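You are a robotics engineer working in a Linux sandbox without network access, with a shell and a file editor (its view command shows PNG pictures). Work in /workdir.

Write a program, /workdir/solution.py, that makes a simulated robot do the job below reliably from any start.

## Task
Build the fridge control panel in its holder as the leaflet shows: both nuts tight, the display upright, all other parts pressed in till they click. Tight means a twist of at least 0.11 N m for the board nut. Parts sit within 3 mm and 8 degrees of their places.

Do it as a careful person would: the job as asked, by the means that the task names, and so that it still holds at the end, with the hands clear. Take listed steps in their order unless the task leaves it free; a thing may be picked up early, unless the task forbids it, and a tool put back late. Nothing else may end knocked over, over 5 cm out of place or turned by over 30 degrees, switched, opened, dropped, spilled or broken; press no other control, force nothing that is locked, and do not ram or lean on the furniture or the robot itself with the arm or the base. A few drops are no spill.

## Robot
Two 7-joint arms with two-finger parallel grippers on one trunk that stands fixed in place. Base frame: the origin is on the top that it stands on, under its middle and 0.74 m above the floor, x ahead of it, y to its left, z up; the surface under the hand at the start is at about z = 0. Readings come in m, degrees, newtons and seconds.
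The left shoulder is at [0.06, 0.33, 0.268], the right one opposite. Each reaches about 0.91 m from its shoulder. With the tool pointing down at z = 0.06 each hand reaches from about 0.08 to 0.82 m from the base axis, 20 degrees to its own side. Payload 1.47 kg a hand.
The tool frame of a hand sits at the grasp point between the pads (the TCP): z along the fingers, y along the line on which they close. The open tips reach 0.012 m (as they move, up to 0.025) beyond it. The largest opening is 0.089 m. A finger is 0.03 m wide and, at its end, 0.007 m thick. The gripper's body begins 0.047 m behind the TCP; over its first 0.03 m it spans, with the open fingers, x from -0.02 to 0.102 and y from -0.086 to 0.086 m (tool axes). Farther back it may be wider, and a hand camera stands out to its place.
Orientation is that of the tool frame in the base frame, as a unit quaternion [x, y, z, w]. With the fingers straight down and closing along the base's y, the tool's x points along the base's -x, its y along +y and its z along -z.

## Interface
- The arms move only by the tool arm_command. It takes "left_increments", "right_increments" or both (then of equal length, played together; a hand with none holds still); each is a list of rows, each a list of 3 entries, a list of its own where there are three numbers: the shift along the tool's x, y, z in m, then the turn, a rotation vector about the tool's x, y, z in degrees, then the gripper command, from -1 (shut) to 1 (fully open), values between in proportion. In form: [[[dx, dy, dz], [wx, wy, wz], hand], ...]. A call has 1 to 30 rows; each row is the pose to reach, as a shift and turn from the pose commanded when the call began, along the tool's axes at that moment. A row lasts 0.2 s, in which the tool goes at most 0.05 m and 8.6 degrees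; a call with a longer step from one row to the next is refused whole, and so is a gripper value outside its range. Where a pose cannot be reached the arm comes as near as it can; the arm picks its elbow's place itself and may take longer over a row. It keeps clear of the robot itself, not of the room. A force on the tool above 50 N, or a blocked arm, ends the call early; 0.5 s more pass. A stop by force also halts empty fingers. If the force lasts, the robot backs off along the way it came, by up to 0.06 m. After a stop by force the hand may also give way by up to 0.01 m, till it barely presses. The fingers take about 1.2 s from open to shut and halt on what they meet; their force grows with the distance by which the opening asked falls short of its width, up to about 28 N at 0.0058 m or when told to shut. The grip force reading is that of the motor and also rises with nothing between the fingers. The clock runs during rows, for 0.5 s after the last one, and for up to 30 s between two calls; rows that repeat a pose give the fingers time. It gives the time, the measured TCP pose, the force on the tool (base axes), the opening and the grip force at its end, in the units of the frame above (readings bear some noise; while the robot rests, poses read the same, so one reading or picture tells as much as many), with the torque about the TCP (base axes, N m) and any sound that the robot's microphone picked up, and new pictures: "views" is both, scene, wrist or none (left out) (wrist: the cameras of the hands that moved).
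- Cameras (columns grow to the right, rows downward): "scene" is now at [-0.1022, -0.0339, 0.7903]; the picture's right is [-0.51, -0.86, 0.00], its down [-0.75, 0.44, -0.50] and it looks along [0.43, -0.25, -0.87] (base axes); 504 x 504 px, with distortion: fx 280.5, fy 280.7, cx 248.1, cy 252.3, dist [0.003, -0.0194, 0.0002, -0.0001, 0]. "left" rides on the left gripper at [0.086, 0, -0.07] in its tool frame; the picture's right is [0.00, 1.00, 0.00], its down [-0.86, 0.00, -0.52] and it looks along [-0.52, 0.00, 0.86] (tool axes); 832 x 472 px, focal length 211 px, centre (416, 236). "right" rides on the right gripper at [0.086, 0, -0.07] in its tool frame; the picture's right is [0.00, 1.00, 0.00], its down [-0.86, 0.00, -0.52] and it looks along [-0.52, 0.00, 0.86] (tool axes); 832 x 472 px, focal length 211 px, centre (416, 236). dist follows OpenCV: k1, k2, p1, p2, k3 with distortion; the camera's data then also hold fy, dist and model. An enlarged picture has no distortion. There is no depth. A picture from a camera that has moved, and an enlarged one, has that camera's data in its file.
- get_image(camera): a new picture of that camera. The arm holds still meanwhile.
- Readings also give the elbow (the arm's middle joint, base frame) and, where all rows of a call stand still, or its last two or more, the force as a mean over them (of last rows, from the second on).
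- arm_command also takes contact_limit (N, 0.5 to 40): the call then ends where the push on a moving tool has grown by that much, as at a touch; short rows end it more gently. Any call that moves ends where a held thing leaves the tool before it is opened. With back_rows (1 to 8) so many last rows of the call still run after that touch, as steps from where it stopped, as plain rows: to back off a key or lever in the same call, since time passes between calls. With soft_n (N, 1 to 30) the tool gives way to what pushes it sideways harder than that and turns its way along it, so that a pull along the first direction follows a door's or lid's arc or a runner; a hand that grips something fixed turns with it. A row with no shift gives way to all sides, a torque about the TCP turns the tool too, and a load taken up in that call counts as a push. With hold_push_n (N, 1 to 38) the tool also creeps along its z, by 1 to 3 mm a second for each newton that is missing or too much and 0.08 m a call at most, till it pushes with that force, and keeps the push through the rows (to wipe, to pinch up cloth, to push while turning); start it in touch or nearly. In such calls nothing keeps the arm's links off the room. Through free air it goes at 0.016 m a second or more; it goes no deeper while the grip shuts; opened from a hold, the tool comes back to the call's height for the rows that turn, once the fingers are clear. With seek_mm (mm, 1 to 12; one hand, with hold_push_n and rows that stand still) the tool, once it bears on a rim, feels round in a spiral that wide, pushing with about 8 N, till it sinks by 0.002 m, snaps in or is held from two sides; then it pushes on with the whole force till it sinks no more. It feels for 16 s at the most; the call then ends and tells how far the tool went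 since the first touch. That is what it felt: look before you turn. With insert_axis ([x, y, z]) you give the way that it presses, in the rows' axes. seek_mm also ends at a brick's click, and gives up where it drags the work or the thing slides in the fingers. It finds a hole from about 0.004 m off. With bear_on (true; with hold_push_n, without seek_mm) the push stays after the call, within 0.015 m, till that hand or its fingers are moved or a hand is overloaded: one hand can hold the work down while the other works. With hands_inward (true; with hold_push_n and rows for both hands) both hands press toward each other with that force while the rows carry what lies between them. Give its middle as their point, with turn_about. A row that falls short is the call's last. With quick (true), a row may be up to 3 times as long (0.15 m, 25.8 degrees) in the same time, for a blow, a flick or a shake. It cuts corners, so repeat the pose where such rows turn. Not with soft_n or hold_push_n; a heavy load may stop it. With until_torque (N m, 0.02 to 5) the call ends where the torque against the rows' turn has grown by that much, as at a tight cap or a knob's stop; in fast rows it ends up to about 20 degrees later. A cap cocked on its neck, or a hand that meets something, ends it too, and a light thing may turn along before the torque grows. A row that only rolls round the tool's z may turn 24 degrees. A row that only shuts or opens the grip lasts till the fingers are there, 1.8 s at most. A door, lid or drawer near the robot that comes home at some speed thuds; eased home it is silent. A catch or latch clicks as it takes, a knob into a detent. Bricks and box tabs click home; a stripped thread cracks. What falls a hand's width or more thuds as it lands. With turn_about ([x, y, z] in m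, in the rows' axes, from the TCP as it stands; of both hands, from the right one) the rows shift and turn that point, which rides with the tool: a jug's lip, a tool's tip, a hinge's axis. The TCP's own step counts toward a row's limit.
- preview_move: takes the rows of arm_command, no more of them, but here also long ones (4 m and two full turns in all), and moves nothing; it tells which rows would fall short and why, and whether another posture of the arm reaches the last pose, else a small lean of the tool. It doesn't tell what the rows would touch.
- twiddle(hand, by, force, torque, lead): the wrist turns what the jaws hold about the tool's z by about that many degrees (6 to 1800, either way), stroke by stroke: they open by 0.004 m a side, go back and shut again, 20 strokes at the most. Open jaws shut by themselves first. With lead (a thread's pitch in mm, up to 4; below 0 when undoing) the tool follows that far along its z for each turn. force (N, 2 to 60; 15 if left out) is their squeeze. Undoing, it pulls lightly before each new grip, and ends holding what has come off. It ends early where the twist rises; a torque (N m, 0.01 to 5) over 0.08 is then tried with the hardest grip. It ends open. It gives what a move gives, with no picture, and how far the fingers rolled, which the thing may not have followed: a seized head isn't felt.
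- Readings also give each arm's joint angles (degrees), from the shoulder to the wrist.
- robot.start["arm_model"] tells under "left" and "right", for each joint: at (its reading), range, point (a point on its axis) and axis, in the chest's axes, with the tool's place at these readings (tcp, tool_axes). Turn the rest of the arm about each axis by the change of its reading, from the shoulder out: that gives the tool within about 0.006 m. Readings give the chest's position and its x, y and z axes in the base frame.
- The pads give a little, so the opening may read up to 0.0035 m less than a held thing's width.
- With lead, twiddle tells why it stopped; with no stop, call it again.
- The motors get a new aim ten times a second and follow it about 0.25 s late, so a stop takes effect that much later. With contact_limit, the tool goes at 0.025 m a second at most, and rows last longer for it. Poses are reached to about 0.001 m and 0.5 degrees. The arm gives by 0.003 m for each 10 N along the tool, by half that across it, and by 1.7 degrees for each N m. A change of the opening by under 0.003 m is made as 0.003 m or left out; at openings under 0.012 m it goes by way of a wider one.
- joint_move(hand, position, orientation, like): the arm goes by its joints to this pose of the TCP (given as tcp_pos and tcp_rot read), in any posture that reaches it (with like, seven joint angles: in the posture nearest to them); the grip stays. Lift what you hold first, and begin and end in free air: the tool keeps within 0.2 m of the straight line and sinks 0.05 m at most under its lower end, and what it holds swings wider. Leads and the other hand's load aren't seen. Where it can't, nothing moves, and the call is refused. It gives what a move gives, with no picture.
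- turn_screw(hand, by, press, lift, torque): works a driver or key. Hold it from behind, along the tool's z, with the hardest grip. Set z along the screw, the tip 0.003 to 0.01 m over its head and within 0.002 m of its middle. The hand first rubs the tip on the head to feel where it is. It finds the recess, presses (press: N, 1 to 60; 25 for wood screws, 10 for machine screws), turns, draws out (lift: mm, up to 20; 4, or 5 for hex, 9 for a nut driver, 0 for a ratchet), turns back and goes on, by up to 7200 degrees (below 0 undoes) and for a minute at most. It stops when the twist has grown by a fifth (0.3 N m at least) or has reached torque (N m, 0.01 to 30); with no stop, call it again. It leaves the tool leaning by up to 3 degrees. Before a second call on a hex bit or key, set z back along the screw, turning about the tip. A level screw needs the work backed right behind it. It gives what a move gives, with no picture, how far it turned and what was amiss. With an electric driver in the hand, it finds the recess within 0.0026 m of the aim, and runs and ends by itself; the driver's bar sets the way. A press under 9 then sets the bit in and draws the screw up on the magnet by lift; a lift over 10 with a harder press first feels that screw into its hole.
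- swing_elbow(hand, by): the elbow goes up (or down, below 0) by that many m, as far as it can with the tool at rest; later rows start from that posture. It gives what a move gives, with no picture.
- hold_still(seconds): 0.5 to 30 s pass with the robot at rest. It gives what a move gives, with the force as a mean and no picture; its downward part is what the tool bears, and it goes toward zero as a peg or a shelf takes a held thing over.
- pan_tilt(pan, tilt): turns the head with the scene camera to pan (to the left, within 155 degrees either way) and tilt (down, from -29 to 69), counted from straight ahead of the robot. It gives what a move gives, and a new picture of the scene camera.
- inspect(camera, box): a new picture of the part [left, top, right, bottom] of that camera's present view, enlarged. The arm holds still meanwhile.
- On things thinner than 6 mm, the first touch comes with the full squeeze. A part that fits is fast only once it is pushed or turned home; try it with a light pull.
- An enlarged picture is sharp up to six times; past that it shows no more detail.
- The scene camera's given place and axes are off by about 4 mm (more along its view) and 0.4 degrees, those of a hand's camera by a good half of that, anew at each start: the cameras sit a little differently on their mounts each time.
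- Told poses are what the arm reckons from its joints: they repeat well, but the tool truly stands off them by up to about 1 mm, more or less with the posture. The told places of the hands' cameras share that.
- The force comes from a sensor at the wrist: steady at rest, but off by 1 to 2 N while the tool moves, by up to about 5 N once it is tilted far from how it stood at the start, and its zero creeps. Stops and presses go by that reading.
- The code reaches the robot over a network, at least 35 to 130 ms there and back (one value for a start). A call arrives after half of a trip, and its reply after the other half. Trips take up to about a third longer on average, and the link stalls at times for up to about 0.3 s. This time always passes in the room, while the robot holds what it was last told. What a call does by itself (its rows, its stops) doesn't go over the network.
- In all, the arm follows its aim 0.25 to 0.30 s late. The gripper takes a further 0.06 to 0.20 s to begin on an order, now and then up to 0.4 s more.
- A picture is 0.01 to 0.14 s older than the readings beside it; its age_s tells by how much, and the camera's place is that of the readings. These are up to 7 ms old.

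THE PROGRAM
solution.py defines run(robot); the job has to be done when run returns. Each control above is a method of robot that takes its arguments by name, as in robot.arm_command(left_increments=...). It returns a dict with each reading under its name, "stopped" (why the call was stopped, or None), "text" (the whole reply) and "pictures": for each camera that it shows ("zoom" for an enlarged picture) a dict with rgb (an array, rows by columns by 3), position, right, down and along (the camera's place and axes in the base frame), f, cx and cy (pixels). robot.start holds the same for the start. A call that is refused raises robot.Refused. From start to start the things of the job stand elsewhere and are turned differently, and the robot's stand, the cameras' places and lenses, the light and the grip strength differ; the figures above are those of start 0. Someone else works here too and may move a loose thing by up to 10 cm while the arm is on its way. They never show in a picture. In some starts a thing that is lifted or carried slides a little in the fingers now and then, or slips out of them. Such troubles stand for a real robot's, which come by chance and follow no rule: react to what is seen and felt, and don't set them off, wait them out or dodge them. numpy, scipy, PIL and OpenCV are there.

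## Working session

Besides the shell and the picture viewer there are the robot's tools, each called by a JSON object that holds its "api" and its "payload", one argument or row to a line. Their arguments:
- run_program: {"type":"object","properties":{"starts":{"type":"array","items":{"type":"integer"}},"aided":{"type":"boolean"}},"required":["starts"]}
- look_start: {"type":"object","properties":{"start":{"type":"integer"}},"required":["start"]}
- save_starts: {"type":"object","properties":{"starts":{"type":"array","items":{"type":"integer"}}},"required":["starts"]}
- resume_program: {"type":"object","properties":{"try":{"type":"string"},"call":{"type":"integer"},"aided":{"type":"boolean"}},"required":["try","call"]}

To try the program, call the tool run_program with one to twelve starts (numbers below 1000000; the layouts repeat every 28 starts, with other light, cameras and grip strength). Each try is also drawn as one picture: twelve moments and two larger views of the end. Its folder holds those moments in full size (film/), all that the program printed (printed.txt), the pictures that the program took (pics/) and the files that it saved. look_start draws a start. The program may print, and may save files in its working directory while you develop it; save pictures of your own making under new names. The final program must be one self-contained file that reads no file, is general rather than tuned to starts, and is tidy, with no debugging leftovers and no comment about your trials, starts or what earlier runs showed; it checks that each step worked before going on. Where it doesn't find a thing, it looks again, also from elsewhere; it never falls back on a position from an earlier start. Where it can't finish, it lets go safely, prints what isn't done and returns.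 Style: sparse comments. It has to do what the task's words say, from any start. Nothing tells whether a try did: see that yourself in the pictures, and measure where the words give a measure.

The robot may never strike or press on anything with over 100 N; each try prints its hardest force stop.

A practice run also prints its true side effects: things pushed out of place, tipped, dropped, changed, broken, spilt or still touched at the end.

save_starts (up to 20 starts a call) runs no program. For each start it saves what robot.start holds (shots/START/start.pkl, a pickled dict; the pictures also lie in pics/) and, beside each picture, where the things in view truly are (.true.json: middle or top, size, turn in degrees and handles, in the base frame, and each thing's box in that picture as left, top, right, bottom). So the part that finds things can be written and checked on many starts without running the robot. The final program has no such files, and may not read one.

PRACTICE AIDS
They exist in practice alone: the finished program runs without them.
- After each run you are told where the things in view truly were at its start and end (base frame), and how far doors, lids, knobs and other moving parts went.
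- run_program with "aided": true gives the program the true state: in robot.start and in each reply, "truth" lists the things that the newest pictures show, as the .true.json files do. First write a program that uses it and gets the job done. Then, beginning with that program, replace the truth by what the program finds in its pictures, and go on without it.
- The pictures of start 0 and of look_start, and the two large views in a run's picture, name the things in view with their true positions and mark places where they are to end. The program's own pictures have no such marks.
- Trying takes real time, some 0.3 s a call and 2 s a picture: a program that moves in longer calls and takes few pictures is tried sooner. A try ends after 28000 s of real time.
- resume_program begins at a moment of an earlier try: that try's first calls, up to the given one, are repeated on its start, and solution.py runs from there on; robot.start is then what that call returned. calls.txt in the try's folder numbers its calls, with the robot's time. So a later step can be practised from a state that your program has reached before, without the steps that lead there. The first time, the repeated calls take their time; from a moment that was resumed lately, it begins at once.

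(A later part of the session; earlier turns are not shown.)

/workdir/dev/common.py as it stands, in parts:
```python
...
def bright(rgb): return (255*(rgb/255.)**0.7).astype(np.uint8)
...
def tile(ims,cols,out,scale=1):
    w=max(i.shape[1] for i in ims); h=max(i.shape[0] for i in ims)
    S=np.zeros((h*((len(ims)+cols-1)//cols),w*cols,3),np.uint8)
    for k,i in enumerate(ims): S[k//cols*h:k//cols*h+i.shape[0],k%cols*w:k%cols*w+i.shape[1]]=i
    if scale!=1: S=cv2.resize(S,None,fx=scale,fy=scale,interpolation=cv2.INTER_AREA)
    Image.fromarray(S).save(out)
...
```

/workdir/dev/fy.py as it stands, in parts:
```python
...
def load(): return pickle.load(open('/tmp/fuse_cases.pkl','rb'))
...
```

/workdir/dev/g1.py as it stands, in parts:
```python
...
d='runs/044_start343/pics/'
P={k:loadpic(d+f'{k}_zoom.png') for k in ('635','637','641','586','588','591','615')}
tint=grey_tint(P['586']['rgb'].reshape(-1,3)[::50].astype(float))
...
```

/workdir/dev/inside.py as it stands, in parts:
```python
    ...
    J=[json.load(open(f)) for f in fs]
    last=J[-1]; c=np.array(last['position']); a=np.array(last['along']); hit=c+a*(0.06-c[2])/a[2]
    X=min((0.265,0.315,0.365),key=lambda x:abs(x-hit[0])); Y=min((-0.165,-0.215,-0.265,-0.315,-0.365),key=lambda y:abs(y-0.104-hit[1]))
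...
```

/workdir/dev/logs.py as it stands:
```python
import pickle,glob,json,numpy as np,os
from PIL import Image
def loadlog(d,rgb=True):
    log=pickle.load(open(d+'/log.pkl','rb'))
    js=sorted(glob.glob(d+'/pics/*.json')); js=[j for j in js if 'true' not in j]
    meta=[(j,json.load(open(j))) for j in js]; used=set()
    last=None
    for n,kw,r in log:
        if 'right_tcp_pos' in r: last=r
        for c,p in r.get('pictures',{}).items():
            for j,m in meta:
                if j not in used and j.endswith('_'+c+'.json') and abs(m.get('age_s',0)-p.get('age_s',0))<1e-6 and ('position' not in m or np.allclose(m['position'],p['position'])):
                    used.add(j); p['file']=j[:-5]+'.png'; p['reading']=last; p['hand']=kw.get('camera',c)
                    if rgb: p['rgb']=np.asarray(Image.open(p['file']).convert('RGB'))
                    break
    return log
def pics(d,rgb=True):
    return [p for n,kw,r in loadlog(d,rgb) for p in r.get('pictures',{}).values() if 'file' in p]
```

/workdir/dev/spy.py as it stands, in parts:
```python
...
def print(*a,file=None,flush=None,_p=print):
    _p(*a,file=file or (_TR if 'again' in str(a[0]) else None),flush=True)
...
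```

{"api": "run_program", "payload": {
  "starts": [349,350,351,352,353,354,355,356,357,358,359,360]
}}

```text
start 349: the program ran to its end; ended at 1202 s after 743 calls; force stops 0; side effects: none; picture: runs/046_start349/film.png
truly, at the start (base frame, m): circuit board middle [0.193, -0.225, 0.02], turned 85.0 degrees; board nut middle [0.115, -0.104, 0.006], turned 53.0 degrees; board nut middle [0.394, -0.359, 0.006], turned 99.0 degrees; fuse middle [0.413, -0.003, 0.015], turned -90.0 degrees; relay middle [0.36, 0.064, 0.009], turned 131.0 degrees; buzzer middle [0.502, 0.03, 0.009], turned 171.0 degrees; number display middle [0.26, 0.119, 0.009], turned 19.0 degrees; panel cover middle [0.474, -0.16, 0.017], turned 91.0 degrees; orange key cap middle [0.413, -0.408, 0.008], turned 175.0 degrees; blue key cap middle [0.329, -0.421, 0.008], turned -28.0 degrees; green key cap middle [0.194, -0.42, 0.008], turned 66.0 degrees; fuse rest middle [0.413, -0.003, 0.007], turned -90.0 degrees; leaflet middle [0.642, -0.193, 0.133], turned -93.0 degrees; panel back plate middle [0.315, -0.165, 0.026], turned -90.0 degrees; dishcloth middle [0.391, 0.224, 0.016], its own corners [[0.37, 0.206, 0.001], [0.388, 0.119, 0.009], [0.335, 0.232, 0.035], [0.481, 0.317, 0.001]], 32% lying open; board rest middle [0.231, -0.13, 0.006], turned -88.0 degrees
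truly, at the end (base frame, m): circuit board middle [0.316, -0.165, 0.039], turned -90.0 degrees; board nut middle [0.315, -0.302, 0.034], turned 109.0 degrees; fuse middle [0.315, -0.067, 0.038], turned -90.0 degrees; relay middle [0.316, -0.103, 0.038], turned 90.0 degrees; buzzer middle [0.316, -0.133, 0.038], turned 142.0 degrees; number display middle [0.316, -0.177, 0.038], turned -89.0 degrees; panel cover middle [0.315, -0.164, 0.035], turned -90.0 degrees; orange key cap middle [0.316, -0.217, 0.054], turned 116.0 degrees; blue key cap middle [0.316, -0.243, 0.054], turned 17.0 degrees; green key cap middle [0.316, -0.269, 0.054], turned 126.0 degrees; scouring block middle [0.265, 0.346, 0.039], turned 0.0 degrees; mist bottle middle [0.265, 0.417, 0.056], turned -90.0 degrees; dishcloth middle [0.391, 0.224, 0.016], its own corners [[0.37, 0.206, 0.001], [0.388, 0.119, 0.009], [0.335, 0.232, 0.035], [0.481, 0.317, 0.001]], 32% lying open; drip cup middle [0.265, 0.488, 0.022], turned -90.0 degrees; teal cleaning caddy middle [0.425, 0.477, 0.023], turned -90.0 degrees
Trying again: the nut is not where it was seen.
The panel is built.

start 350: the program ran to its end; ended at 1316 s after 795 calls; force stops 0; side effects: none; picture: runs/046_start350/film.png
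truly, at the start (base frame, m): circuit board middle [0.191, -0.132, 0.025], turned -101.0 degrees; board nut middle [0.083, -0.152, 0.006], turned -117.0 degrees; board nut middle [0.149, -0.226, 0.006], turned 35.0 degrees; fuse middle [0.366, 0.055, 0.015], turned -92.0 degrees; relay middle [0.409, -0.264, 0.009], turned 117.0 degrees; buzzer middle [0.324, -0.389, 0.009], turned 78.0 degrees; number display middle [0.375, -0.417, 0.009], turned -71.0 degrees; panel cover middle [0.48, -0.154, 0.017], turned -86.0 degrees; orange key cap middle [0.19, -0.414, 0.008], turned 109.0 degrees; blue key cap middle [0.093, -0.26, 0.008], turned -104.0 degrees; green key cap middle [0.41, -0.199, 0.008], turned 146.0 degrees; leaflet middle [0.636, -0.1, 0.133], turned -91.0 degrees; panel back plate middle [0.315, -0.165, 0.026], turned -90.0 degrees; fuse rest middle [0.367, 0.055, 0.007], turned -92.0 degrees; board rest middle [0.226, -0.169, 0.006], turned -91.0 degrees; dishcloth middle [0.391, 0.224, 0.016], its own corners [[0.37, 0.205, 0.001], [0.388, 0.119, 0.009], [0.335, 0.232, 0.035], [0.481, 0.317, 0.001]], 32% lying open
truly, at the end (base frame, m): circuit board middle [0.315, -0.165, 0.039], turned -90.0 degrees; fuse middle [0.316, -0.066, 0.038], turned -90.0 degrees; relay middle [0.315, -0.103, 0.038], turned 90.0 degrees; buzzer middle [0.315, -0.133, 0.038], turned 174.0 degrees; number display middle [0.315, -0.177, 0.038], turned -90.0 degrees; panel cover middle [0.316, -0.164, 0.035], turned -90.0 degrees; orange key cap middle [0.315, -0.217, 0.054], turned -131.0 degrees; blue key cap middle [0.315, -0.243, 0.054], turned 106.0 degrees; green key cap middle [0.315, -0.269, 0.054], turned 101.0 degrees; scouring block middle [0.265, 0.346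, 0.039], turned 0.0 degrees; mist bottle middle [0.265, 0.417, 0.056], turned -90.0 degrees; dishcloth middle [0.391, 0.224, 0.016], its own corners [[0.37, 0.205, 0.001], [0.388, 0.119, 0.009], [0.335, 0.232, 0.035], [0.481, 0.317, 0.001]], 32% lying open; drip cup middle [0.265, 0.488, 0.022], turned -90.0 degrees; teal cleaning caddy middle [0.425, 0.477, 0.023], turned -90.0 degrees
Trying again: the buzzer is not where it was seen.
The panel is built.

start 351: the program ran to its end; ended at 1170 s after 729 calls; force stops 0; side effects: none; picture: runs/046_start351/film.png
truly, at the start (base frame, m): circuit board middle [0.191, -0.226, 0.021], turned 91.0 degrees; board nut middle [0.103, -0.178, 0.006], turned 2.0 degrees; board nut middle [0.207, -0.666, 0.006], turned -115.0 degrees; fuse middle [0.387, -0.197, 0.015], turned -91.0 degrees; relay middle [0.317, -0.078, 0.009], turned 88.0 degrees; buzzer middle [0.391, -0.503, 0.009], turned 56.0 degrees; number display middle [0.478, -0.153, 0.009], turned 33.0 degrees; panel cover middle [0.48, -0.365, 0.017], turned -90.0 degrees; orange key cap middle [0.396, -0.296, 0.008], turned -130.0 degrees; blue key cap middle [0.109, -0.438, 0.008], turned -8.0 degrees; green key cap middle [0.427, -0.377, 0.008], turned -133.0 degrees; dishcloth middle [0.391, 0.024, 0.016], its own corners [[0.37, 0.006, 0.001], [0.388, -0.081, 0.009], [0.335, 0.032, 0.035], [0.481, 0.117, 0.001]], 32% lying open; fuse rest middle [0.387, -0.197, 0.007], turned -91.0 degrees; board rest middle [0.218, -0.417, 0.006], turned -89.0 degrees; leaflet middle [0.644, 0.252, 0.133], turned -90.0 degrees; scouring block middle [0.265, 0.146, 0.039], turned 0.0 degrees
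truly, at the end (base frame, m): circuit board middle [0.316, -0.365, 0.039], turned -90.0 degrees; fuse middle [0.316, -0.268, 0.038], turned -90.0 degrees; relay middle [0.316, -0.303, 0.038], turned 90.0 degrees; buzzer middle [0.316, -0.333, 0.038], turned 56.0 degrees; number display middle [0.316, -0.377, 0.038], turned -90.0 degrees; panel cover middle [0.315, -0.364, 0.035], turned -90.0 degrees; orange key cap middle [0.316, -0.417, 0.054], turned 155.0 degrees; blue key cap middle [0.316, -0.443, 0.054], turned 22.0 degrees; green key cap middle [0.316, -0.469, 0.054], turned 168.0 degrees; handle divider middle [0.41, 0.455, 0.069], turned -90.0 degrees; mist bottle middle [0.265, 0.217, 0.056], turned -90.0 degrees; scrubbing brush middle [0.265, 0.43, 0.039], turned -90.0 degrees; drip cup middle [0.265, 0.288, 0.022], turned -90.0 degrees; teal cleaning caddy middle [0.425, 0.277, 0.023], turned -90.0 degrees; scouring block middle [0.265, 0.146, 0.039], turned 0.0 degrees; panel back plate middle [0.315, -0.364, 0.026], turned -90.0 degrees
The panel is built.

start 352: the program ran to its end; ended at 1158 s after 735 calls; force stops 0; side effects: none; picture: runs/046_start352/film.png
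truly, at the start (base frame, m): circuit board middle [0.225, -0.036, 0.019], turned -98.0 degrees; board nut middle [0.129, -0.065, 0.006], turned 148.0 degrees; board nut middle [0.153, -0.259, 0.006], turned -23.0 degrees; fuse middle [0.389, -0.14, 0.015], turned -88.0 degrees; relay middle [0.242, -0.441, 0.009], turned -102.0 degrees; buzzer middle [0.156, -0.305, 0.009], turned 162.0 degrees; number display middle [0.424, 0.026, 0.009], turned -126.0 degrees; panel cover middle [0.483, -0.245, 0.017], turned -94.0 degrees; orange key cap middle [0.231, -0.479, 0.008], turned 26.0 degrees; blue key cap middle [0.175, -0.435, 0.008], turned 56.0 degrees; green key cap middle [0.427, -0.461, 0.008], turned 154.0 degrees; fuse rest middle [0.389, -0.14, 0.007], turned -88.0 degrees; board rest middle [0.216, -0.281, 0.006], turned -91.0 degrees; leaflet middle [0.649, -0.206, 0.133], turned -90.0 degrees; panel back plate middle [0.315, -0.215, 0.026], turned -90.0 degrees; dishcloth middle [0.391, 0.174, 0.016], its own corners [[0.37, 0.156, 0.001], [0.388, 0.069, 0.009], [0.335, 0.182, 0.035], [0.481, 0.267, 0.001]], 32% lying open
truly, at the end (base frame, m): circuit board middle [0.316, -0.215, 0.039], turned -90.0 degrees; fuse middle [0.317, -0.116, 0.038], turned -90.0 degrees; number display middle [0.316, -0.227, 0.038], turned -90.0 degrees; panel cover middle [0.315, -0.214, 0.035], turned -90.0 degrees; orange key cap middle [0.316, -0.267, 0.054], turned 60.0 degrees; blue key cap middle [0.316, -0.293, 0.054], turned -109.0 degrees; green key cap middle [0.316, -0.319, 0.054], turned 110.0 degrees; mist bottle middle [0.265, 0.367, 0.056], turned -90.0 degrees; scouring block middle [0.265, 0.296, 0.039], turned 0.0 degrees; drip cup middle [0.265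, 0.438, 0.022], turned -90.0 degrees; teal cleaning caddy middle [0.425, 0.427, 0.023], turned -90.0 degrees; dishcloth middle [0.391, 0.174, 0.016], its own corners [[0.37, 0.156, 0.001], [0.388, 0.069, 0.009], [0.335, 0.182, 0.035], [0.481, 0.267, 0.001]], 32% lying open
The panel is built.

start 353: the program ran to its end; ended at 1232 s after 761 calls; force stops 0; side effects: none; picture: runs/046_start353/film.png
truly, at the start (base frame, m): circuit board middle [0.215, -0.117, 0.025], turned -93.0 degrees; board nut middle [0.251, 0.119, 0.006], turned -163.0 degrees; board nut middle [0.205, -0.299, 0.006], turned -80.0 degrees; fuse middle [0.39, 0.044, 0.015], turned -91.0 degrees; relay middle [0.379, -0.072, 0.009], turned 118.0 degrees; buzzer middle [0.155, 0.081, 0.009], turned 110.0 degrees; number display middle [0.096, -0.229, 0.009], turned 66.0 degrees; panel cover middle [0.472, -0.135, 0.017], turned 88.0 degrees; orange key cap middle [0.241, -0.459, 0.008], turned 72.0 degrees; blue key cap middle [0.457, -0.406, 0.008], turned -37.0 degrees; green key cap middle [0.381, -0.473, 0.008], turned 67.0 degrees; fuse rest middle [0.391, 0.044, 0.007], turned -91.0 degrees; leaflet middle [0.631, -0.193, 0.133], turned -89.0 degrees; panel back plate middle [0.315, -0.165, 0.026], turned -90.0 degrees; dishcloth middle [0.391, 0.224, 0.016], its own corners [[0.37, 0.206, 0.001], [0.388, 0.119, 0.009], [0.335, 0.232, 0.035], [0.481, 0.317, 0.001]], 32% lying open; board rest middle [0.215, -0.117, 0.006], turned -93.0 degrees
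truly, at the end (base frame, m): circuit board middle [0.316, -0.165, 0.039], turned -90.0 degrees; fuse middle [0.317, -0.066, 0.038], turned -90.0 degrees; relay middle [0.317, -0.103, 0.038], turned 90.0 degrees; number display middle [0.316, -0.177, 0.038], turned -90.0 degrees; panel cover middle [0.316, -0.165, 0.035], turned -90.0 degrees; orange key cap middle [0.316, -0.217, 0.054], turned 103.0 degrees; blue key cap middle [0.316, -0.243, 0.054], turned 8.0 degrees; green key cap middle [0.316, -0.269, 0.054], turned 36.0 degrees; scouring block middle [0.265, 0.346, 0.039], turned 0.0 degrees; mist bottle middle [0.265, 0.417, 0.056], turned -90.0 degrees; dishcloth middle [0.391, 0.224, 0.016], its own corners [[0.37, 0.206, 0.001], [0.388, 0.119, 0.009], [0.335, 0.232, 0.035], [0.481, 0.317, 0.001]], 32% lying open; drip cup middle [0.265, 0.488, 0.022], turned -90.0 degrees; teal cleaning caddy middle [0.425, 0.477, 0.023], turned -90.0 degrees
The panel is built.

start 354: the program ran to its end; ended at 1256 s after 819 calls; force stops 0; side effects: none; picture: runs/046_start354/film.png
truly, at the start (base frame, m): circuit board middle [0.222, -0.197, 0.025], turned -90.0 degrees; board nut middle [0.13, -0.163, 0.006], turned 98.0 degrees; board nut middle [0.418, -0.114, 0.006], turned -169.0 degrees; fuse middle [0.411, -0.019, 0.015], turned -79.0 degrees; relay middle [0.118, -0.107, 0.009], turned 51.0 degrees; buzzer middle [0.434, 0.042, 0.009], turned 79.0 degrees; number display middle [0.263, 0.064, 0.009], turned -101.0 degrees; panel cover middle [0.481, -0.299, 0.017], turned -87.0 degrees; orange key cap middle [0.356, -0.373, 0.008], turned -69.0 degrees; blue key cap middle [0.377, -0.422, 0.008], turned -166.0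 degrees; green key cap middle [0.267, -0.385, 0.008], turned -7.0 degrees; fuse rest middle [0.412, -0.018, 0.007], turned -79.0 degrees; panel back plate middle [0.315, -0.165, 0.026], turned -90.0 degrees; leaflet middle [0.637, -0.163, 0.133], turned -90.0 degrees; board rest middle [0.222, -0.197, 0.006], turned -90.0 degrees; dishcloth middle [0.391, 0.224, 0.016], its own corners [[0.37, 0.205, 0.001], [0.388, 0.119, 0.009], [0.335, 0.232, 0.035], [0.481, 0.317, 0.001]], 32% lying open
truly, at the end (base frame, m): circuit board middle [0.317, -0.166, 0.039], turned -90.0 degrees; board nut middle [0.316, -0.026, 0.034], turned -158.0 degrees; fuse middle [0.317, -0.067, 0.039], turned -90.0 degrees; buzzer middle [0.317, -0.134, 0.038], turned 64.0 degrees; number display middle [0.317, -0.178, 0.038], turned -90.0 degrees; panel cover middle [0.315, -0.164, 0.035], turned -90.0 degrees; orange key cap middle [0.317, -0.218, 0.054], turned -41.0 degrees; blue key cap middle [0.316, -0.244, 0.054], turned -150.0 degrees; green key cap middle [0.316, -0.27, 0.054], turned 8.0 degrees; scouring block middle [0.265, 0.346, 0.039], turned 0.0 degrees; mist bottle middle [0.265, 0.417, 0.056], turned -90.0 degrees; dishcloth middle [0.391, 0.224, 0.016], its own corners [[0.37, 0.205, 0.001], [0.388, 0.119, 0.009], [0.335, 0.232, 0.035], [0.481, 0.317, 0.001]], 32% lying open; drip cup middle [0.265, 0.488, 0.022], turned -90.0 degrees; teal cleaning caddy middle [0.425, 0.477, 0.023], turned -90.0 degrees
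Trying again: the orange cap does not click.
The panel is built.

start 355: the program ran to its end; ended at 1160 s after 732 calls; force stops 0; side effects: none; picture: runs/046_start355/film.png
truly, at the start (base frame, m): circuit board middle [0.23, -0.393, 0.025], turned -89.0 degrees; board nut middle [0.218, -0.076, 0.006], turned -44.0 degrees; board nut middle [0.391, -0.625, 0.006], turned -171.0 degrees; fuse middle [0.41, -0.208, 0.015], turned -105.0 degrees; relay middle [0.193, -0.202, 0.009], turned -32.0 degrees; buzzer middle [0.169, -0.385, 0.009], turned 136.0 degrees; number display middle [0.37, -0.117, 0.009], turned -171.0 degrees; panel cover middle [0.484, -0.396, 0.017], turned -91.0 degrees; orange key cap middle [0.407, -0.436, 0.008], turned -104.0 degrees; blue key cap middle [0.577, -0.522, 0.008], turned 115.0 degrees; green key cap middle [0.073, -0.578, 0.008], turned -98.0 degrees; dishcloth middle [0.391, 0.024, 0.016], its own corners [[0.37, 0.006, 0.001], [0.388, -0.081, 0.009], [0.335, 0.032, 0.035], [0.481, 0.117, 0.001]], 32% lying open; fuse rest middle [0.41, -0.208, 0.007], turned -105.0 degrees; leaflet middle [0.636, -0.266, 0.133], turned -90.0 degrees; scouring block middle [0.265, 0.146, 0.039], turned 0.0 degrees; leaflet middle [0.644, 0.252, 0.133], turned -90.0 degrees
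truly, at the end (base frame, m): circuit board middle [0.317, -0.365, 0.039], turned -90.0 degrees; board nut middle [0.316, -0.502, 0.034], turned -166.0 degrees; fuse middle [0.317, -0.268, 0.038], turned -90.0 degrees; number display middle [0.317, -0.377, 0.038], turned -90.0 degrees; panel cover middle [0.316, -0.364, 0.035], turned -90.0 degrees; orange key cap middle [0.317, -0.417, 0.054], turned -135.0 degrees; blue key cap middle [0.317, -0.443, 0.054], turned 116.0 degrees; green key cap middle [0.317, -0.469, 0.054], turned -52.0 degrees; handle divider middle [0.41, 0.455, 0.069], turned -90.0 degrees; mist bottle middle [0.265, 0.217, 0.056], turned -90.0 degrees; scrubbing brush middle [0.265, 0.43, 0.039], turned -90.0 degrees; drip cup middle [0.265, 0.288, 0.022], turned -90.0 degrees; teal cleaning caddy middle [0.425, 0.277, 0.023], turned -90.0 degrees; scouring block middle [0.265, 0.146, 0.039], turned 0.0 degrees; panel back plate middle [0.316, -0.364, 0.026], turned -90.0 degrees; slotted stand middle [0.41, 0.455, 0.013], turned -90.0 degrees
Trying again: the orange cap is not where it was seen.
The panel is built.

start 356: the program ran to its end; ended at 1058 s after 667 calls; force stops 0; side effects: none; picture: runs/046_start356/film.png
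truly, at the start (base frame, m): circuit board middle [0.146, -0.042, 0.025], turned -94.0 degrees; board nut middle [0.423, 0.092, 0.006], turned -94.0 degrees; board nut middle [0.538, -0.334, 0.006], turned 88.0 degrees; fuse middle [0.405, 0.004, 0.015], turned -81.0 degrees; relay middle [0.506, 0.072, 0.009], turned -99.0 degrees; buzzer middle [0.39, -0.179, 0.009], turned -41.0 degrees; number display middle [0.277, 0.089, 0.009], turned 75.0 degrees; panel cover middle [0.501, -0.129, 0.017], turned -88.0 degrees; orange key cap middle [0.269, -0.375, 0.008], turned 13.0 degrees; blue key cap middle [0.524, -0.381, 0.008], turned 24.0 degrees; green key cap middle [0.223, -0.346, 0.008], turned 10.0 degrees; leaflet middle [0.653, -0.06, 0.133], turned -91.0 degrees; fuse rest middle [0.405, 0.004, 0.007], turned -81.0 degrees; panel back plate middle [0.315, -0.165, 0.026], turned -90.0 degrees; dishcloth middle [0.391, 0.224, 0.016], its own corners [[0.37, 0.205, 0.001], [0.388, 0.119, 0.009], [0.335, 0.232, 0.035], [0.481, 0.317, 0.001]], 32% lying open; board rest middle [0.198, -0.134, 0.006], turned -74.0 degrees
truly, at the end (base frame, m): circuit board middle [0.316, -0.164, 0.039], turned -90.0 degrees; board nut middle [0.316, -0.027, 0.034], turned -95.0 degrees; board nut middle [0.316, -0.303, 0.034], turned 100.0 degrees; fuse middle [0.316, -0.066, 0.038], turned -90.0 degrees; relay middle [0.316, -0.102, 0.038], turned -90.0 degrees; buzzer middle [0.316, -0.132, 0.038], turned -40.0 degrees; number display middle [0.316, -0.176, 0.038], turned -90.0 degrees; panel cover middle [0.316, -0.165, 0.035], turned -90.0 degrees; orange key cap middle [0.316, -0.216, 0.054], turned 13.0 degrees; blue key cap middle [0.316, -0.242, 0.054], turned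 54.0 degrees; green key cap middle [0.316, -0.268, 0.054], turned 71.0 degrees; scouring block middle [0.265, 0.346, 0.039], turned 0.0 degrees; mist bottle middle [0.265, 0.417, 0.056], turned -90.0 degrees; dishcloth middle [0.391, 0.224, 0.016], its own corners [[0.37, 0.205, 0.001], [0.388, 0.119, 0.009], [0.335, 0.232, 0.035], [0.481, 0.317, 0.001]], 32% lying open; drip cup middle [0.265, 0.488, 0.022], turned -90.0 degrees; teal cleaning caddy middle [0.425, 0.477, 0.023], turned -90.0 degrees
The panel is built.

start 357: the program ran to its end; ended at 1028 s after 635 calls; force stops 0; side effects: none; picture: runs/046_start357/film.png
truly, at the start (base frame, m): circuit board middle [0.23, -0.215, 0.025], turned -91.0 degrees; board nut middle [0.244, -0.039, 0.006], turned 92.0 degrees; board nut middle [0.213, -0.501, 0.006], turned -7.0 degrees; fuse middle [0.455, -0.061, 0.015], turned -114.0 degrees; relay middle [0.315, 0.09, 0.009], turned 5.0 degrees; buzzer middle [0.386, -0.255, 0.009], turned 156.0 degrees; number display middle [0.104, -0.174, 0.009], turned 151.0 degrees; panel cover middle [0.478, -0.32, 0.017], turned -90.0 degrees; orange key cap middle [0.407, -0.38, 0.008], turned -31.0 degrees; blue key cap middle [0.417, -0.328, 0.008], turned 21.0 degrees; green key cap middle [0.242, -0.443, 0.008], turned 25.0 degrees; fuse rest middle [0.455, -0.061, 0.007], turned -114.0 degrees; dishcloth middle [0.391, 0.174, 0.016], its own corners [[0.37, 0.155, 0.001], [0.388, 0.069, 0.009], [0.335, 0.182, 0.035], [0.481, 0.267, 0.001]], 32% lying open; panel back plate middle [0.315, -0.215, 0.026], turned -90.0 degrees; leaflet middle [0.655, -0.275, 0.133], turned -89.0 degrees
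truly, at the end (base frame, m): circuit board middle [0.316, -0.215, 0.039], turned -90.0 degrees; board nut middle [0.316, -0.353, 0.034], turned 40.0 degrees; fuse middle [0.316, -0.117, 0.038], turned -90.0 degrees; relay middle [0.316, -0.153, 0.038], turned 0.0 degrees; buzzer middle [0.316, -0.183, 0.038], turned 155.0 degrees; number display middle [0.316, -0.227, 0.038], turned -90.0 degrees; panel cover middle [0.316, -0.215, 0.035], turned -90.0 degrees; orange key cap middle [0.316, -0.267, 0.054], turned -16.0 degrees; blue key cap middle [0.316, -0.293, 0.054], turned 36.0 degrees; green key cap middle [0.316, -0.319, 0.054], turned 40.0 degrees; mist bottle middle [0.265, 0.367, 0.056], turned -90.0 degrees; scouring block middle [0.265, 0.296, 0.039], turned 0.0 degrees; drip cup middle [0.265, 0.438, 0.022], turned -90.0 degrees; teal cleaning caddy middle [0.425, 0.427, 0.023], turned -90.0 degrees; dishcloth middle [0.391, 0.174, 0.016], its own corners [[0.37, 0.155, 0.001], [0.388, 0.069, 0.009], [0.335, 0.182, 0.035], [0.481, 0.267, 0.001]], 32% lying open
The panel is built.

start 358: the program ran to its end; ended at 1212 s after 784 calls; force stops 0; side effects: none; picture: runs/046_start358/film.png
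truly, at the start (base frame, m): circuit board middle [0.2, -0.126, 0.025], turned -92.0 degrees; board nut middle [0.274, 0.086, 0.006], turned 123.0 degrees; board nut middle [0.113, -0.226, 0.006], turned -19.0 degrees; fuse middle [0.36, 0.062, 0.015], turned -84.0 degrees; relay middle [0.231, 0.162, 0.009], turned 110.0 degrees; number display middle [0.204, -0.335, 0.009], turned 106.0 degrees; panel cover middle [0.482, -0.201, 0.017], turned -92.0 degrees; orange key cap middle [0.319, -0.392, 0.008], turned -27.0 degrees; blue key cap middle [0.416, -0.072, 0.008], turned 121.0 degrees; green key cap middle [0.271, -0.374, 0.008], turned -161.0 degrees; leaflet middle [0.641, -0.095, 0.133], turned -88.0 degrees; fuse rest middle [0.361, 0.062, 0.007], turned -84.0 degrees; panel back plate middle [0.315, -0.165, 0.026], turned -90.0 degrees; dishcloth middle [0.391, 0.224, 0.016], its own corners [[0.37, 0.205, 0.001], [0.388, 0.119, 0.009], [0.335, 0.232, 0.035], [0.481, 0.317, 0.001]], 32% lying open; board rest middle [0.2, -0.126, 0.006], turned -92.0 degrees
truly, at the end (base frame, m): circuit board middle [0.316, -0.166, 0.039], turned -90.0 degrees; board nut middle [0.315, -0.303, 0.034], turned 43.0 degrees; fuse middle [0.316, -0.067, 0.038], turned -90.0 degrees; number display middle [0.316, -0.178, 0.038], turned -90.0 degrees; panel cover middle [0.315, -0.165, 0.035], turned -90.0 degrees; orange key cap middle [0.316, -0.218, 0.054], turned 3.0 degrees; blue key cap middle [0.316, -0.244, 0.054], turned 91.0 degrees; green key cap middle [0.316, -0.27, 0.054], turned -146.0 degrees; scouring block middle [0.265, 0.346, 0.039], turned 0.0 degrees; mist bottle middle [0.265, 0.417, 0.056], turned -90.0 degrees; dishcloth middle [0.391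, 0.224, 0.016], its own corners [[0.37, 0.205, 0.001], [0.388, 0.119, 0.009], [0.335, 0.232, 0.035], [0.481, 0.317, 0.001]], 32% lying open; drip cup middle [0.265, 0.488, 0.022], turned -90.0 degrees; teal cleaning caddy middle [0.425, 0.477, 0.023], turned -90.0 degrees
Trying again: the buzzer is not where it was seen.
The panel is built.

start 359: the program ran to its end; ended at 1183 s after 772 calls; force stops 0; side effects: none; picture: runs/046_start359/film.png
truly, at the start (base frame, m): circuit board middle [0.234, -0.181, 0.025], turned -90.0 degrees; board nut middle [0.103, -0.047, 0.006], turned -96.0 degrees; board nut middle [0.307, -0.425, 0.006], turned 19.0 degrees; fuse middle [0.324, 0.064, 0.015], turned -105.0 degrees; relay middle [0.223, 0.0, 0.009], turned 1.0 degrees; buzzer middle [0.201, 0.104, 0.009], turned -23.0 degrees; number display middle [0.406, -0.272, 0.009], turned -118.0 degrees; panel cover middle [0.487, -0.1, 0.017], turned -92.0 degrees; orange key cap middle [0.248, -0.418, 0.008], turned -149.0 degrees; blue key cap middle [0.179, -0.361, 0.008], turned 15.0 degrees; green key cap middle [0.09, -0.223, 0.008], turned 122.0 degrees; panel back plate middle [0.315, -0.165, 0.026], turned -90.0 degrees; fuse rest middle [0.325, 0.064, 0.007], turned -105.0 degrees; leaflet middle [0.648, -0.109, 0.133], turned -93.0 degrees; board rest middle [0.234, -0.181, 0.006], turned -90.0 degrees; dishcloth middle [0.391, 0.224, 0.016], its own corners [[0.37, 0.205, 0.001], [0.388, 0.119, 0.009], [0.335, 0.232, 0.035], [0.481, 0.317, 0.001]], 32% lying open
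truly, at the end (base frame, m): circuit board middle [0.316, -0.165, 0.039], turned -90.0 degrees; board nut middle [0.316, -0.302, 0.034], turned 72.0 degrees; fuse middle [0.316, -0.067, 0.038], turned -90.0 degrees; relay middle [0.316, -0.103, 0.038], turned 0.0 degrees; buzzer middle [0.316, -0.133, 0.038], turned -98.0 degrees; number display middle [0.316, -0.177, 0.038], turned -90.0 degrees; panel cover middle [0.316, -0.164, 0.035], turned -90.0 degrees; orange key cap middle [0.316, -0.217, 0.054], turned -75.0 degrees; blue key cap middle [0.316, -0.243, 0.054], turned 76.0 degrees; green key cap middle [0.316, -0.269, 0.054], turned -12.0 degrees; scouring block middle [0.265, 0.346, 0.039], turned 0.0 degrees; mist bottle middle [0.265, 0.417, 0.056], turned -90.0 degrees; dishcloth middle [0.391, 0.224, 0.016], its own corners [[0.37, 0.205, 0.001], [0.388, 0.119, 0.009], [0.335, 0.232, 0.035], [0.481, 0.317, 0.001]], 32% lying open; drip cup middle [0.265, 0.488, 0.022], turned -90.0 degrees; teal cleaning caddy middle [0.425, 0.477, 0.023], turned -90.0 degrees
The panel is built.

start 360: the program ran to its end; ended at 1264 s after 740 calls; force stops 0; side effects: none; picture: runs/046_start360/film.png
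truly, at the start (base frame, m): circuit board middle [0.12, -0.109, 0.015], turned 178.0 degrees; board nut middle [0.305, 0.064, 0.006], turned -24.0 degrees; board nut middle [0.268, -0.386, 0.006], turned 116.0 degrees; fuse middle [0.398, -0.044, 0.015], turned -104.0 degrees; relay middle [0.134, -0.209, 0.009], turned 147.0 degrees; buzzer middle [0.399, -0.209, 0.009], turned -25.0 degrees; number display middle [0.382, -0.428, 0.009], turned -41.0 degrees; panel cover middle [0.475, -0.096, 0.017], turned -93.0 degrees; orange key cap middle [0.196, -0.355, 0.008], turned -126.0 degrees; green key cap middle [0.222, -0.409, 0.008], turned 28.0 degrees; fuse rest middle [0.399, -0.044, 0.007], turned -104.0 degrees; panel back plate middle [0.315, -0.165, 0.026], turned -90.0 degrees; leaflet middle [0.641, -0.146, 0.133], turned -93.0 degrees; board rest middle [0.221, -0.136, 0.006], turned -88.0 degrees; dishcloth middle [0.391, 0.224, 0.016], its own corners [[0.37, 0.206, 0.001], [0.388, 0.119, 0.009], [0.335, 0.232, 0.035], [0.481, 0.317, 0.001]], 32% lying open
truly, at the end (base frame, m): circuit board middle [0.317, -0.165, 0.039], turned -90.0 degrees; board nut middle [0.316, -0.026, 0.034], turned -43.0 degrees; board nut middle [0.315, -0.302, 0.034], turned 124.0 degrees; fuse middle [0.317, -0.066, 0.038], turned -90.0 degrees; buzzer middle [0.317, -0.133, 0.038], turned -24.0 degrees; number display middle [0.317, -0.177, 0.038], turned -90.0 degrees; panel cover middle [0.316, -0.164, 0.035], turned -90.0 degrees; orange key cap middle [0.317, -0.217, 0.054], turned 130.0 degrees; blue key cap middle [0.317, -0.243, 0.054], turned 159.0 degrees; green key cap middle [0.317, -0.269, 0.054], turned 88.0 degrees; scouring block middle [0.265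, 0.346, 0.039], turned 0.0 degrees; mist bottle middle [0.265, 0.417, 0.056], turned -90.0 degrees; dishcloth middle [0.391, 0.224, 0.016], its own corners [[0.37, 0.206, 0.001], [0.388, 0.119, 0.009], [0.335, 0.232, 0.035], [0.481, 0.317, 0.001]], 32% lying open; drip cup middle [0.265, 0.488, 0.022], turned -90.0 degrees; teal cleaning caddy middle [0.425, 0.477, 0.023], turned -90.0 degrees
The panel is built.
```

```bash
cd /workdir && md5sum solution.py keep/solution_v046.py && python dev/inside.py 046 && for s in 349 350 354 355 358; do echo $s; cat runs/046_start$s/printed.txt; done; ls runs/046_start354/pics/*.png | sed 's/.*\///; s/_zoom.png//' | sort -n | tail -26 | tr '\n' ' '
```

```text
527c599ec155303cb75bd834f7951aea  solution.py
527c599ec155303cb75bd834f7951aea  keep/solution_v046.py
349
Trying again: the nut is not where it was seen.
The panel is built.
350
Trying again: the buzzer is not where it was seen.
The panel is built.
354
Trying again: the orange cap does not click.
The panel is built.
355
Trying again: the orange cap is not where it was seen.
The panel is built.
358
Trying again: the buzzer is not where it was seen.
The panel is built.
693 696 699 707 713 721 733 740 747 775 779 792 797 802 805 807 816 824 835 839 843 847 850 857 868 877 
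```

View /tmp/s.png

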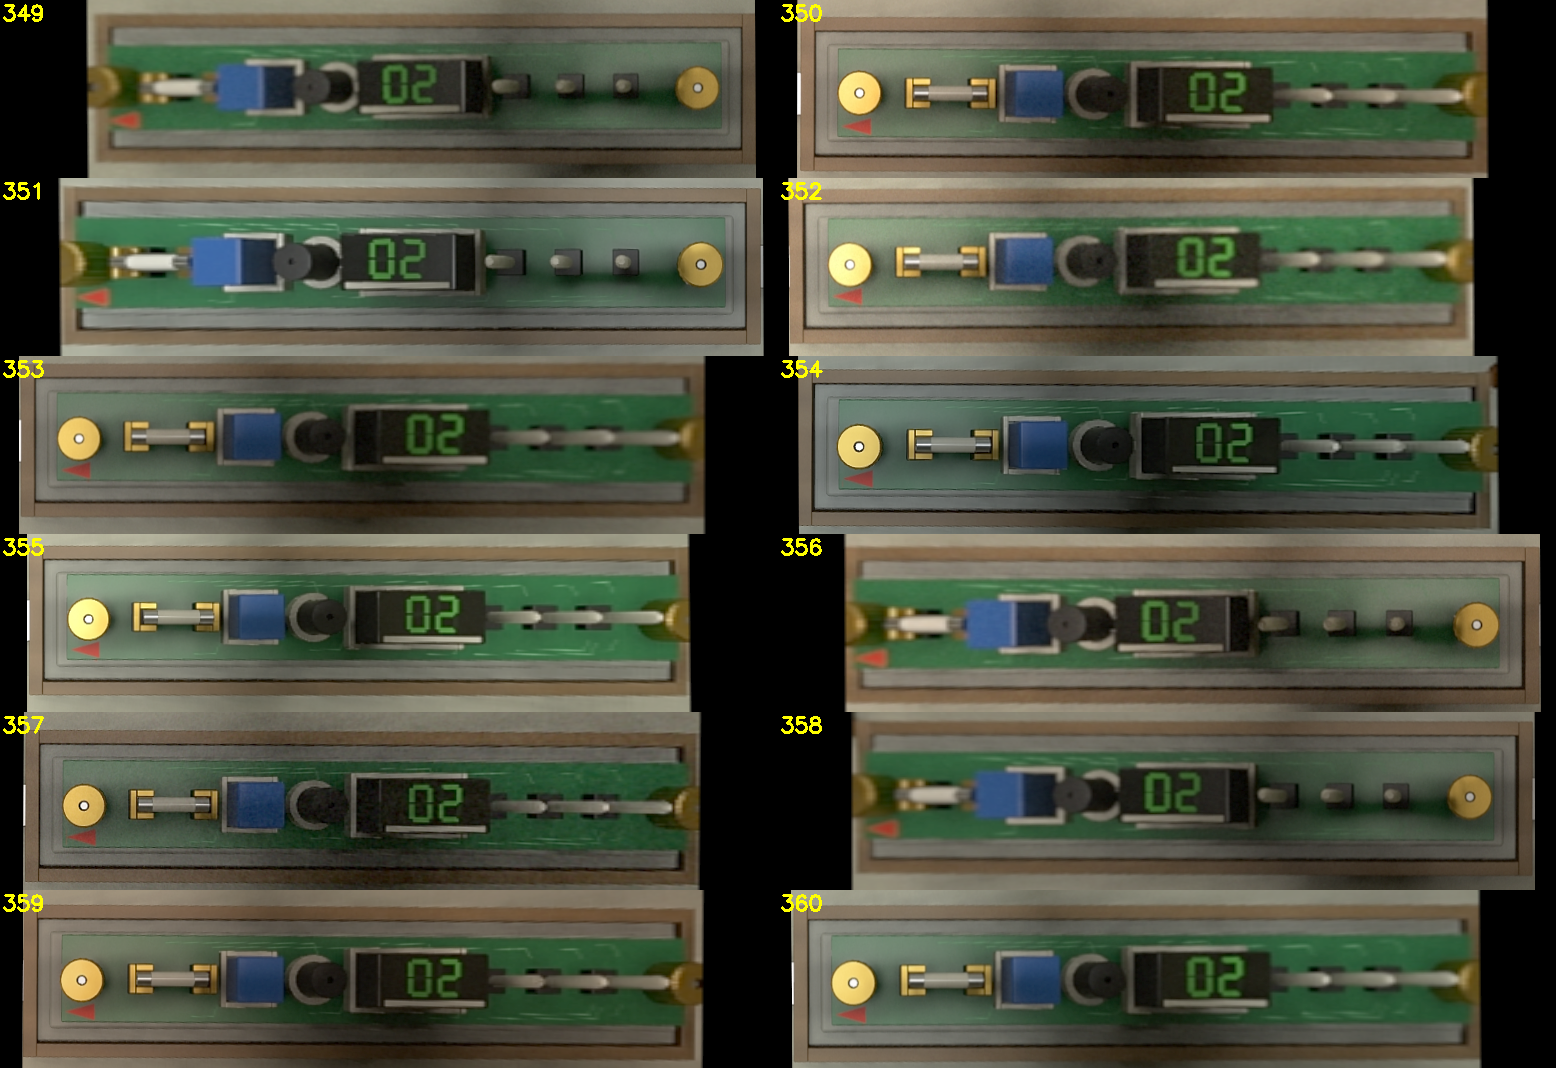

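```bash
cd /workdir && cat > dev/g3.py <<'E'
from common import *
def num(f): return int(os.path.basename(f).split('_')[0])
def im(f,t):
    i=bright(np.asarray(Image.open(f).convert('RGB').resize((416,236)))).copy(); cv2.putText(i,t,(4,22),0,.7,(255,255,0),2); return i
ims=[im(f'runs/046_start354/pics/{k}_zoom.png',f'354:{k}') for k in (721,733,740,747,775,779,792,797)]
for s,(x,y) in {349:(None,None),350:(.324,-.389),355:(.407,-.436),358:(None,None)}.items():
    fs=sorted(glob.glob(f'runs/046_start{s}/pics/*_zoom.png'),key=num)
    js=[json.load(open(f.replace('.png','.json'))) for f in fs]
    # the first look of a search: a high, wide view after the survey
    k=next(i for i in range(9,len(fs)) if js[i]['position'][2]>.22 and abs(js[i]['along'][2])>.8 and js[i]['f']<700 and js[i+1]['f']<700 and num(fs[i+1])-num(fs[i])<=3)
    ims+=[im(fs[i],f'{s}:{num(fs[i])}') for i in (k-2,k-1,k,k+2)]
tile(ims,4,'/tmp/s.png')
E
python dev/g3.py; sed -n 685,745p runs/046_start354/calls.txt | tr '\n' ';' | cut -c1-1800
```

```text
685 1092.5 s arm_command;686 1093.3 s arm_command;687 1094.1 s arm_command;688 1095.0 s arm_command;689 1095.1 s inspect;690 1096.0 s arm_command;691 1097.9 s arm_command;692 1099.3 s arm_command;693 1100.7 s arm_command;694 1102.0 s arm_command;695 1103.8 s arm_command;696 1105.6 s arm_command;697 1106.5 s arm_command;698 1108.3 s arm_command;699 1109.5 s arm_command;700 1111.4 s arm_command;701 1112.3 s joint_move;702 1113.3 s arm_command;703 1114.2 s arm_command;704 1115.0 s arm_command;705 1115.8 s arm_command;706 1118.7 s arm_command;707 1119.9 s arm_command;708 1121.7 s arm_command;709 1123.5 s arm_command;710 1125.3 s arm_command;711 1127.2 s arm_command;712 1128.0 s arm_command;713 1129.3 s arm_command;714 1132.0 s arm_command;715 1132.9 s joint_move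;716 1133.0 s inspect;717 1133.9 s arm_command;718 1136.0 s arm_command;719 1137.6 s arm_command;720 1137.7 s inspect;721 1138.6 s arm_command;722 1139.9 s arm_command;723 1140.7 s arm_command;724 1142.8 s arm_command;725 1144.0 s arm_command;726 1145.8 s arm_command;727 1146.7 s joint_move;728 1147.8 s arm_command;729 1148.7 s arm_command;730 1151.5 s arm_command;731 1152.6 s arm_command;732 1153.6 s arm_command;733 1153.7 s inspect;734 1156.4 s arm_command;735 1157.7 s joint_move;736 1159.0 s joint_move;737 1159.1 s inspect;738 1162.0 s arm_command;739 1162.8 s arm_command;740 1164.7 s arm_command;741 1166.3 s arm_command;742 1166.4 s inspect;743 1168.7 s arm_command;744 1170.1 s joint_move;745 1170.2 s inspect;Traceback (most recent call last):
  File "/workdir/dev/g3.py", line 10, in <module>
    k=next(i for i in range(9,len(fs)) if js[i]['position'][2]>.22 and abs(js[i]['along'][2])>.8 and js[i]['f']<700 and js[i+1]['f']<700 and num(fs[i+1])-num(fs[i])<=3)
StopIteration
```

View /tmp/s.png

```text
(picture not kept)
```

View /workdir/runs/046_start354/film.png

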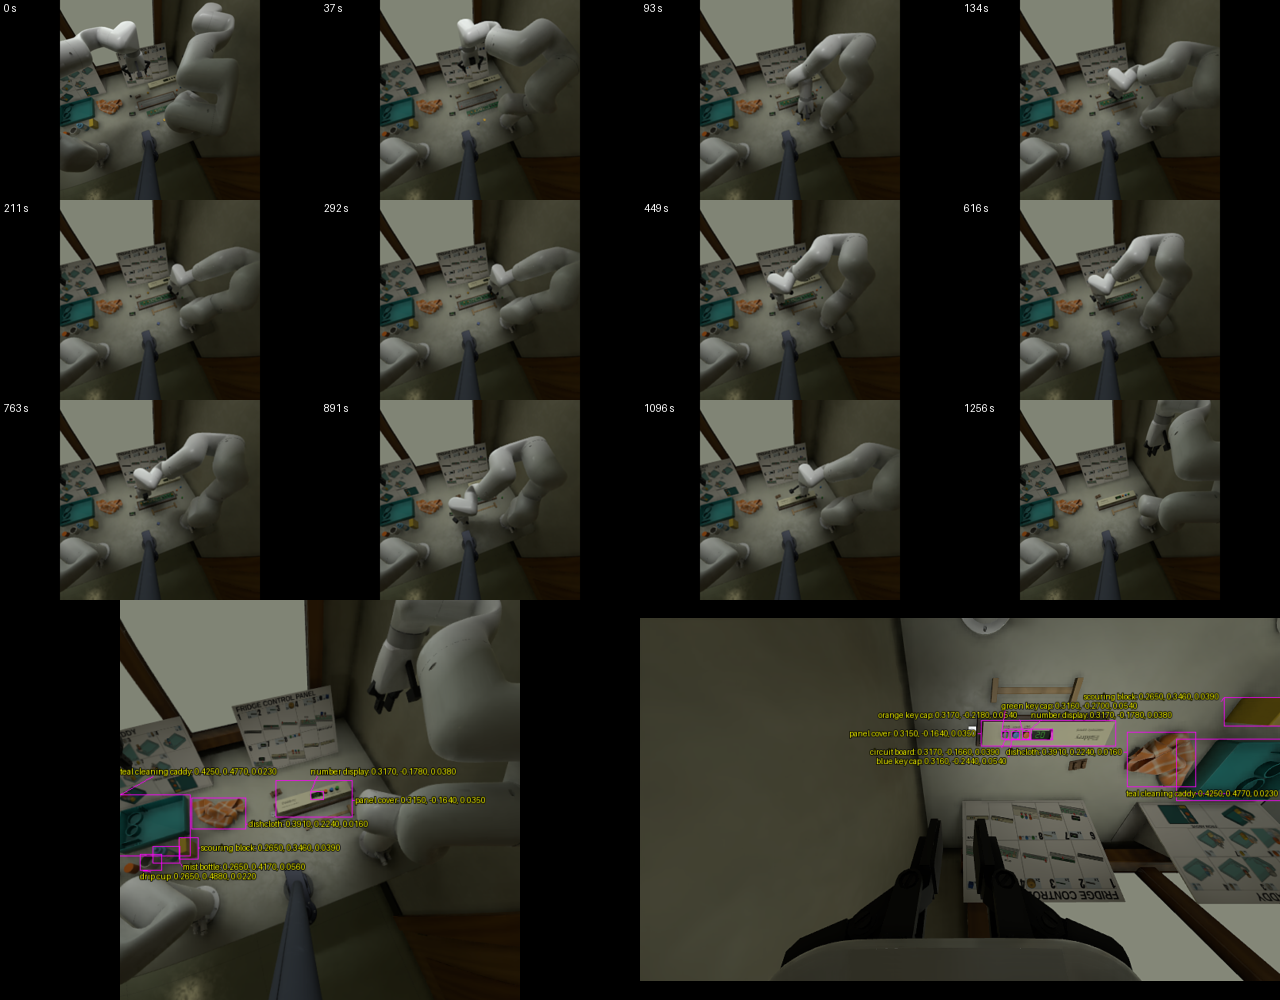

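```bash
cd /workdir && cat > dev/g3.py <<'E'
from common import *
os.remove('/tmp/s.png')
def num(f): return int(os.path.basename(f).split('_')[0])
def im(f,t):
    i=bright(np.asarray(Image.open(f).convert('RGB').resize((312,177)))).copy(); cv2.putText(i,t,(4,20),0,.6,(255,255,0),2); return i
ims=[im(f'runs/046_start354/pics/{k}_zoom.png',f'354:{k}') for k in (733,740,747,775,779,792)]
for s in (349,350,355,358):
    fs=sorted(glob.glob(f'runs/046_start{s}/pics/*_zoom.png'),key=num)
    names=[l.split()[-1] for l in open(f'runs/046_start{s}/calls.txt') if l.split()[0].isdigit()]
    ins=[i for i,n in enumerate(names) if n=='inspect']
    k=next(j for j,i in enumerate(ins) if j>16 and names[i+1:i+3]==['joint_move','inspect'] and ins[j+1]-i==2 and 'arm_command' not in names[i:ins[j+2]])
    print(s,len(fs),len(ins),k,ins[k-2:k+5])
    ims+=[im(fs[i],f'{s}:{num(fs[i])}') for i in range(k-2,k+4)]
tile(ims,6,'/tmp/s.png')
E
python dev/g3.py
```

```text
349 79 79 23 [235, 251, 254, 256, 258, 260, 263]
350 83 83 36 [481, 489, 496, 498, 501, 503, 506]
355 78 78 57 [614, 618, 625, 627, 629, 631, 634]
358 80 80 37 [492, 496, 500, 502, 505, 507, 511]
```

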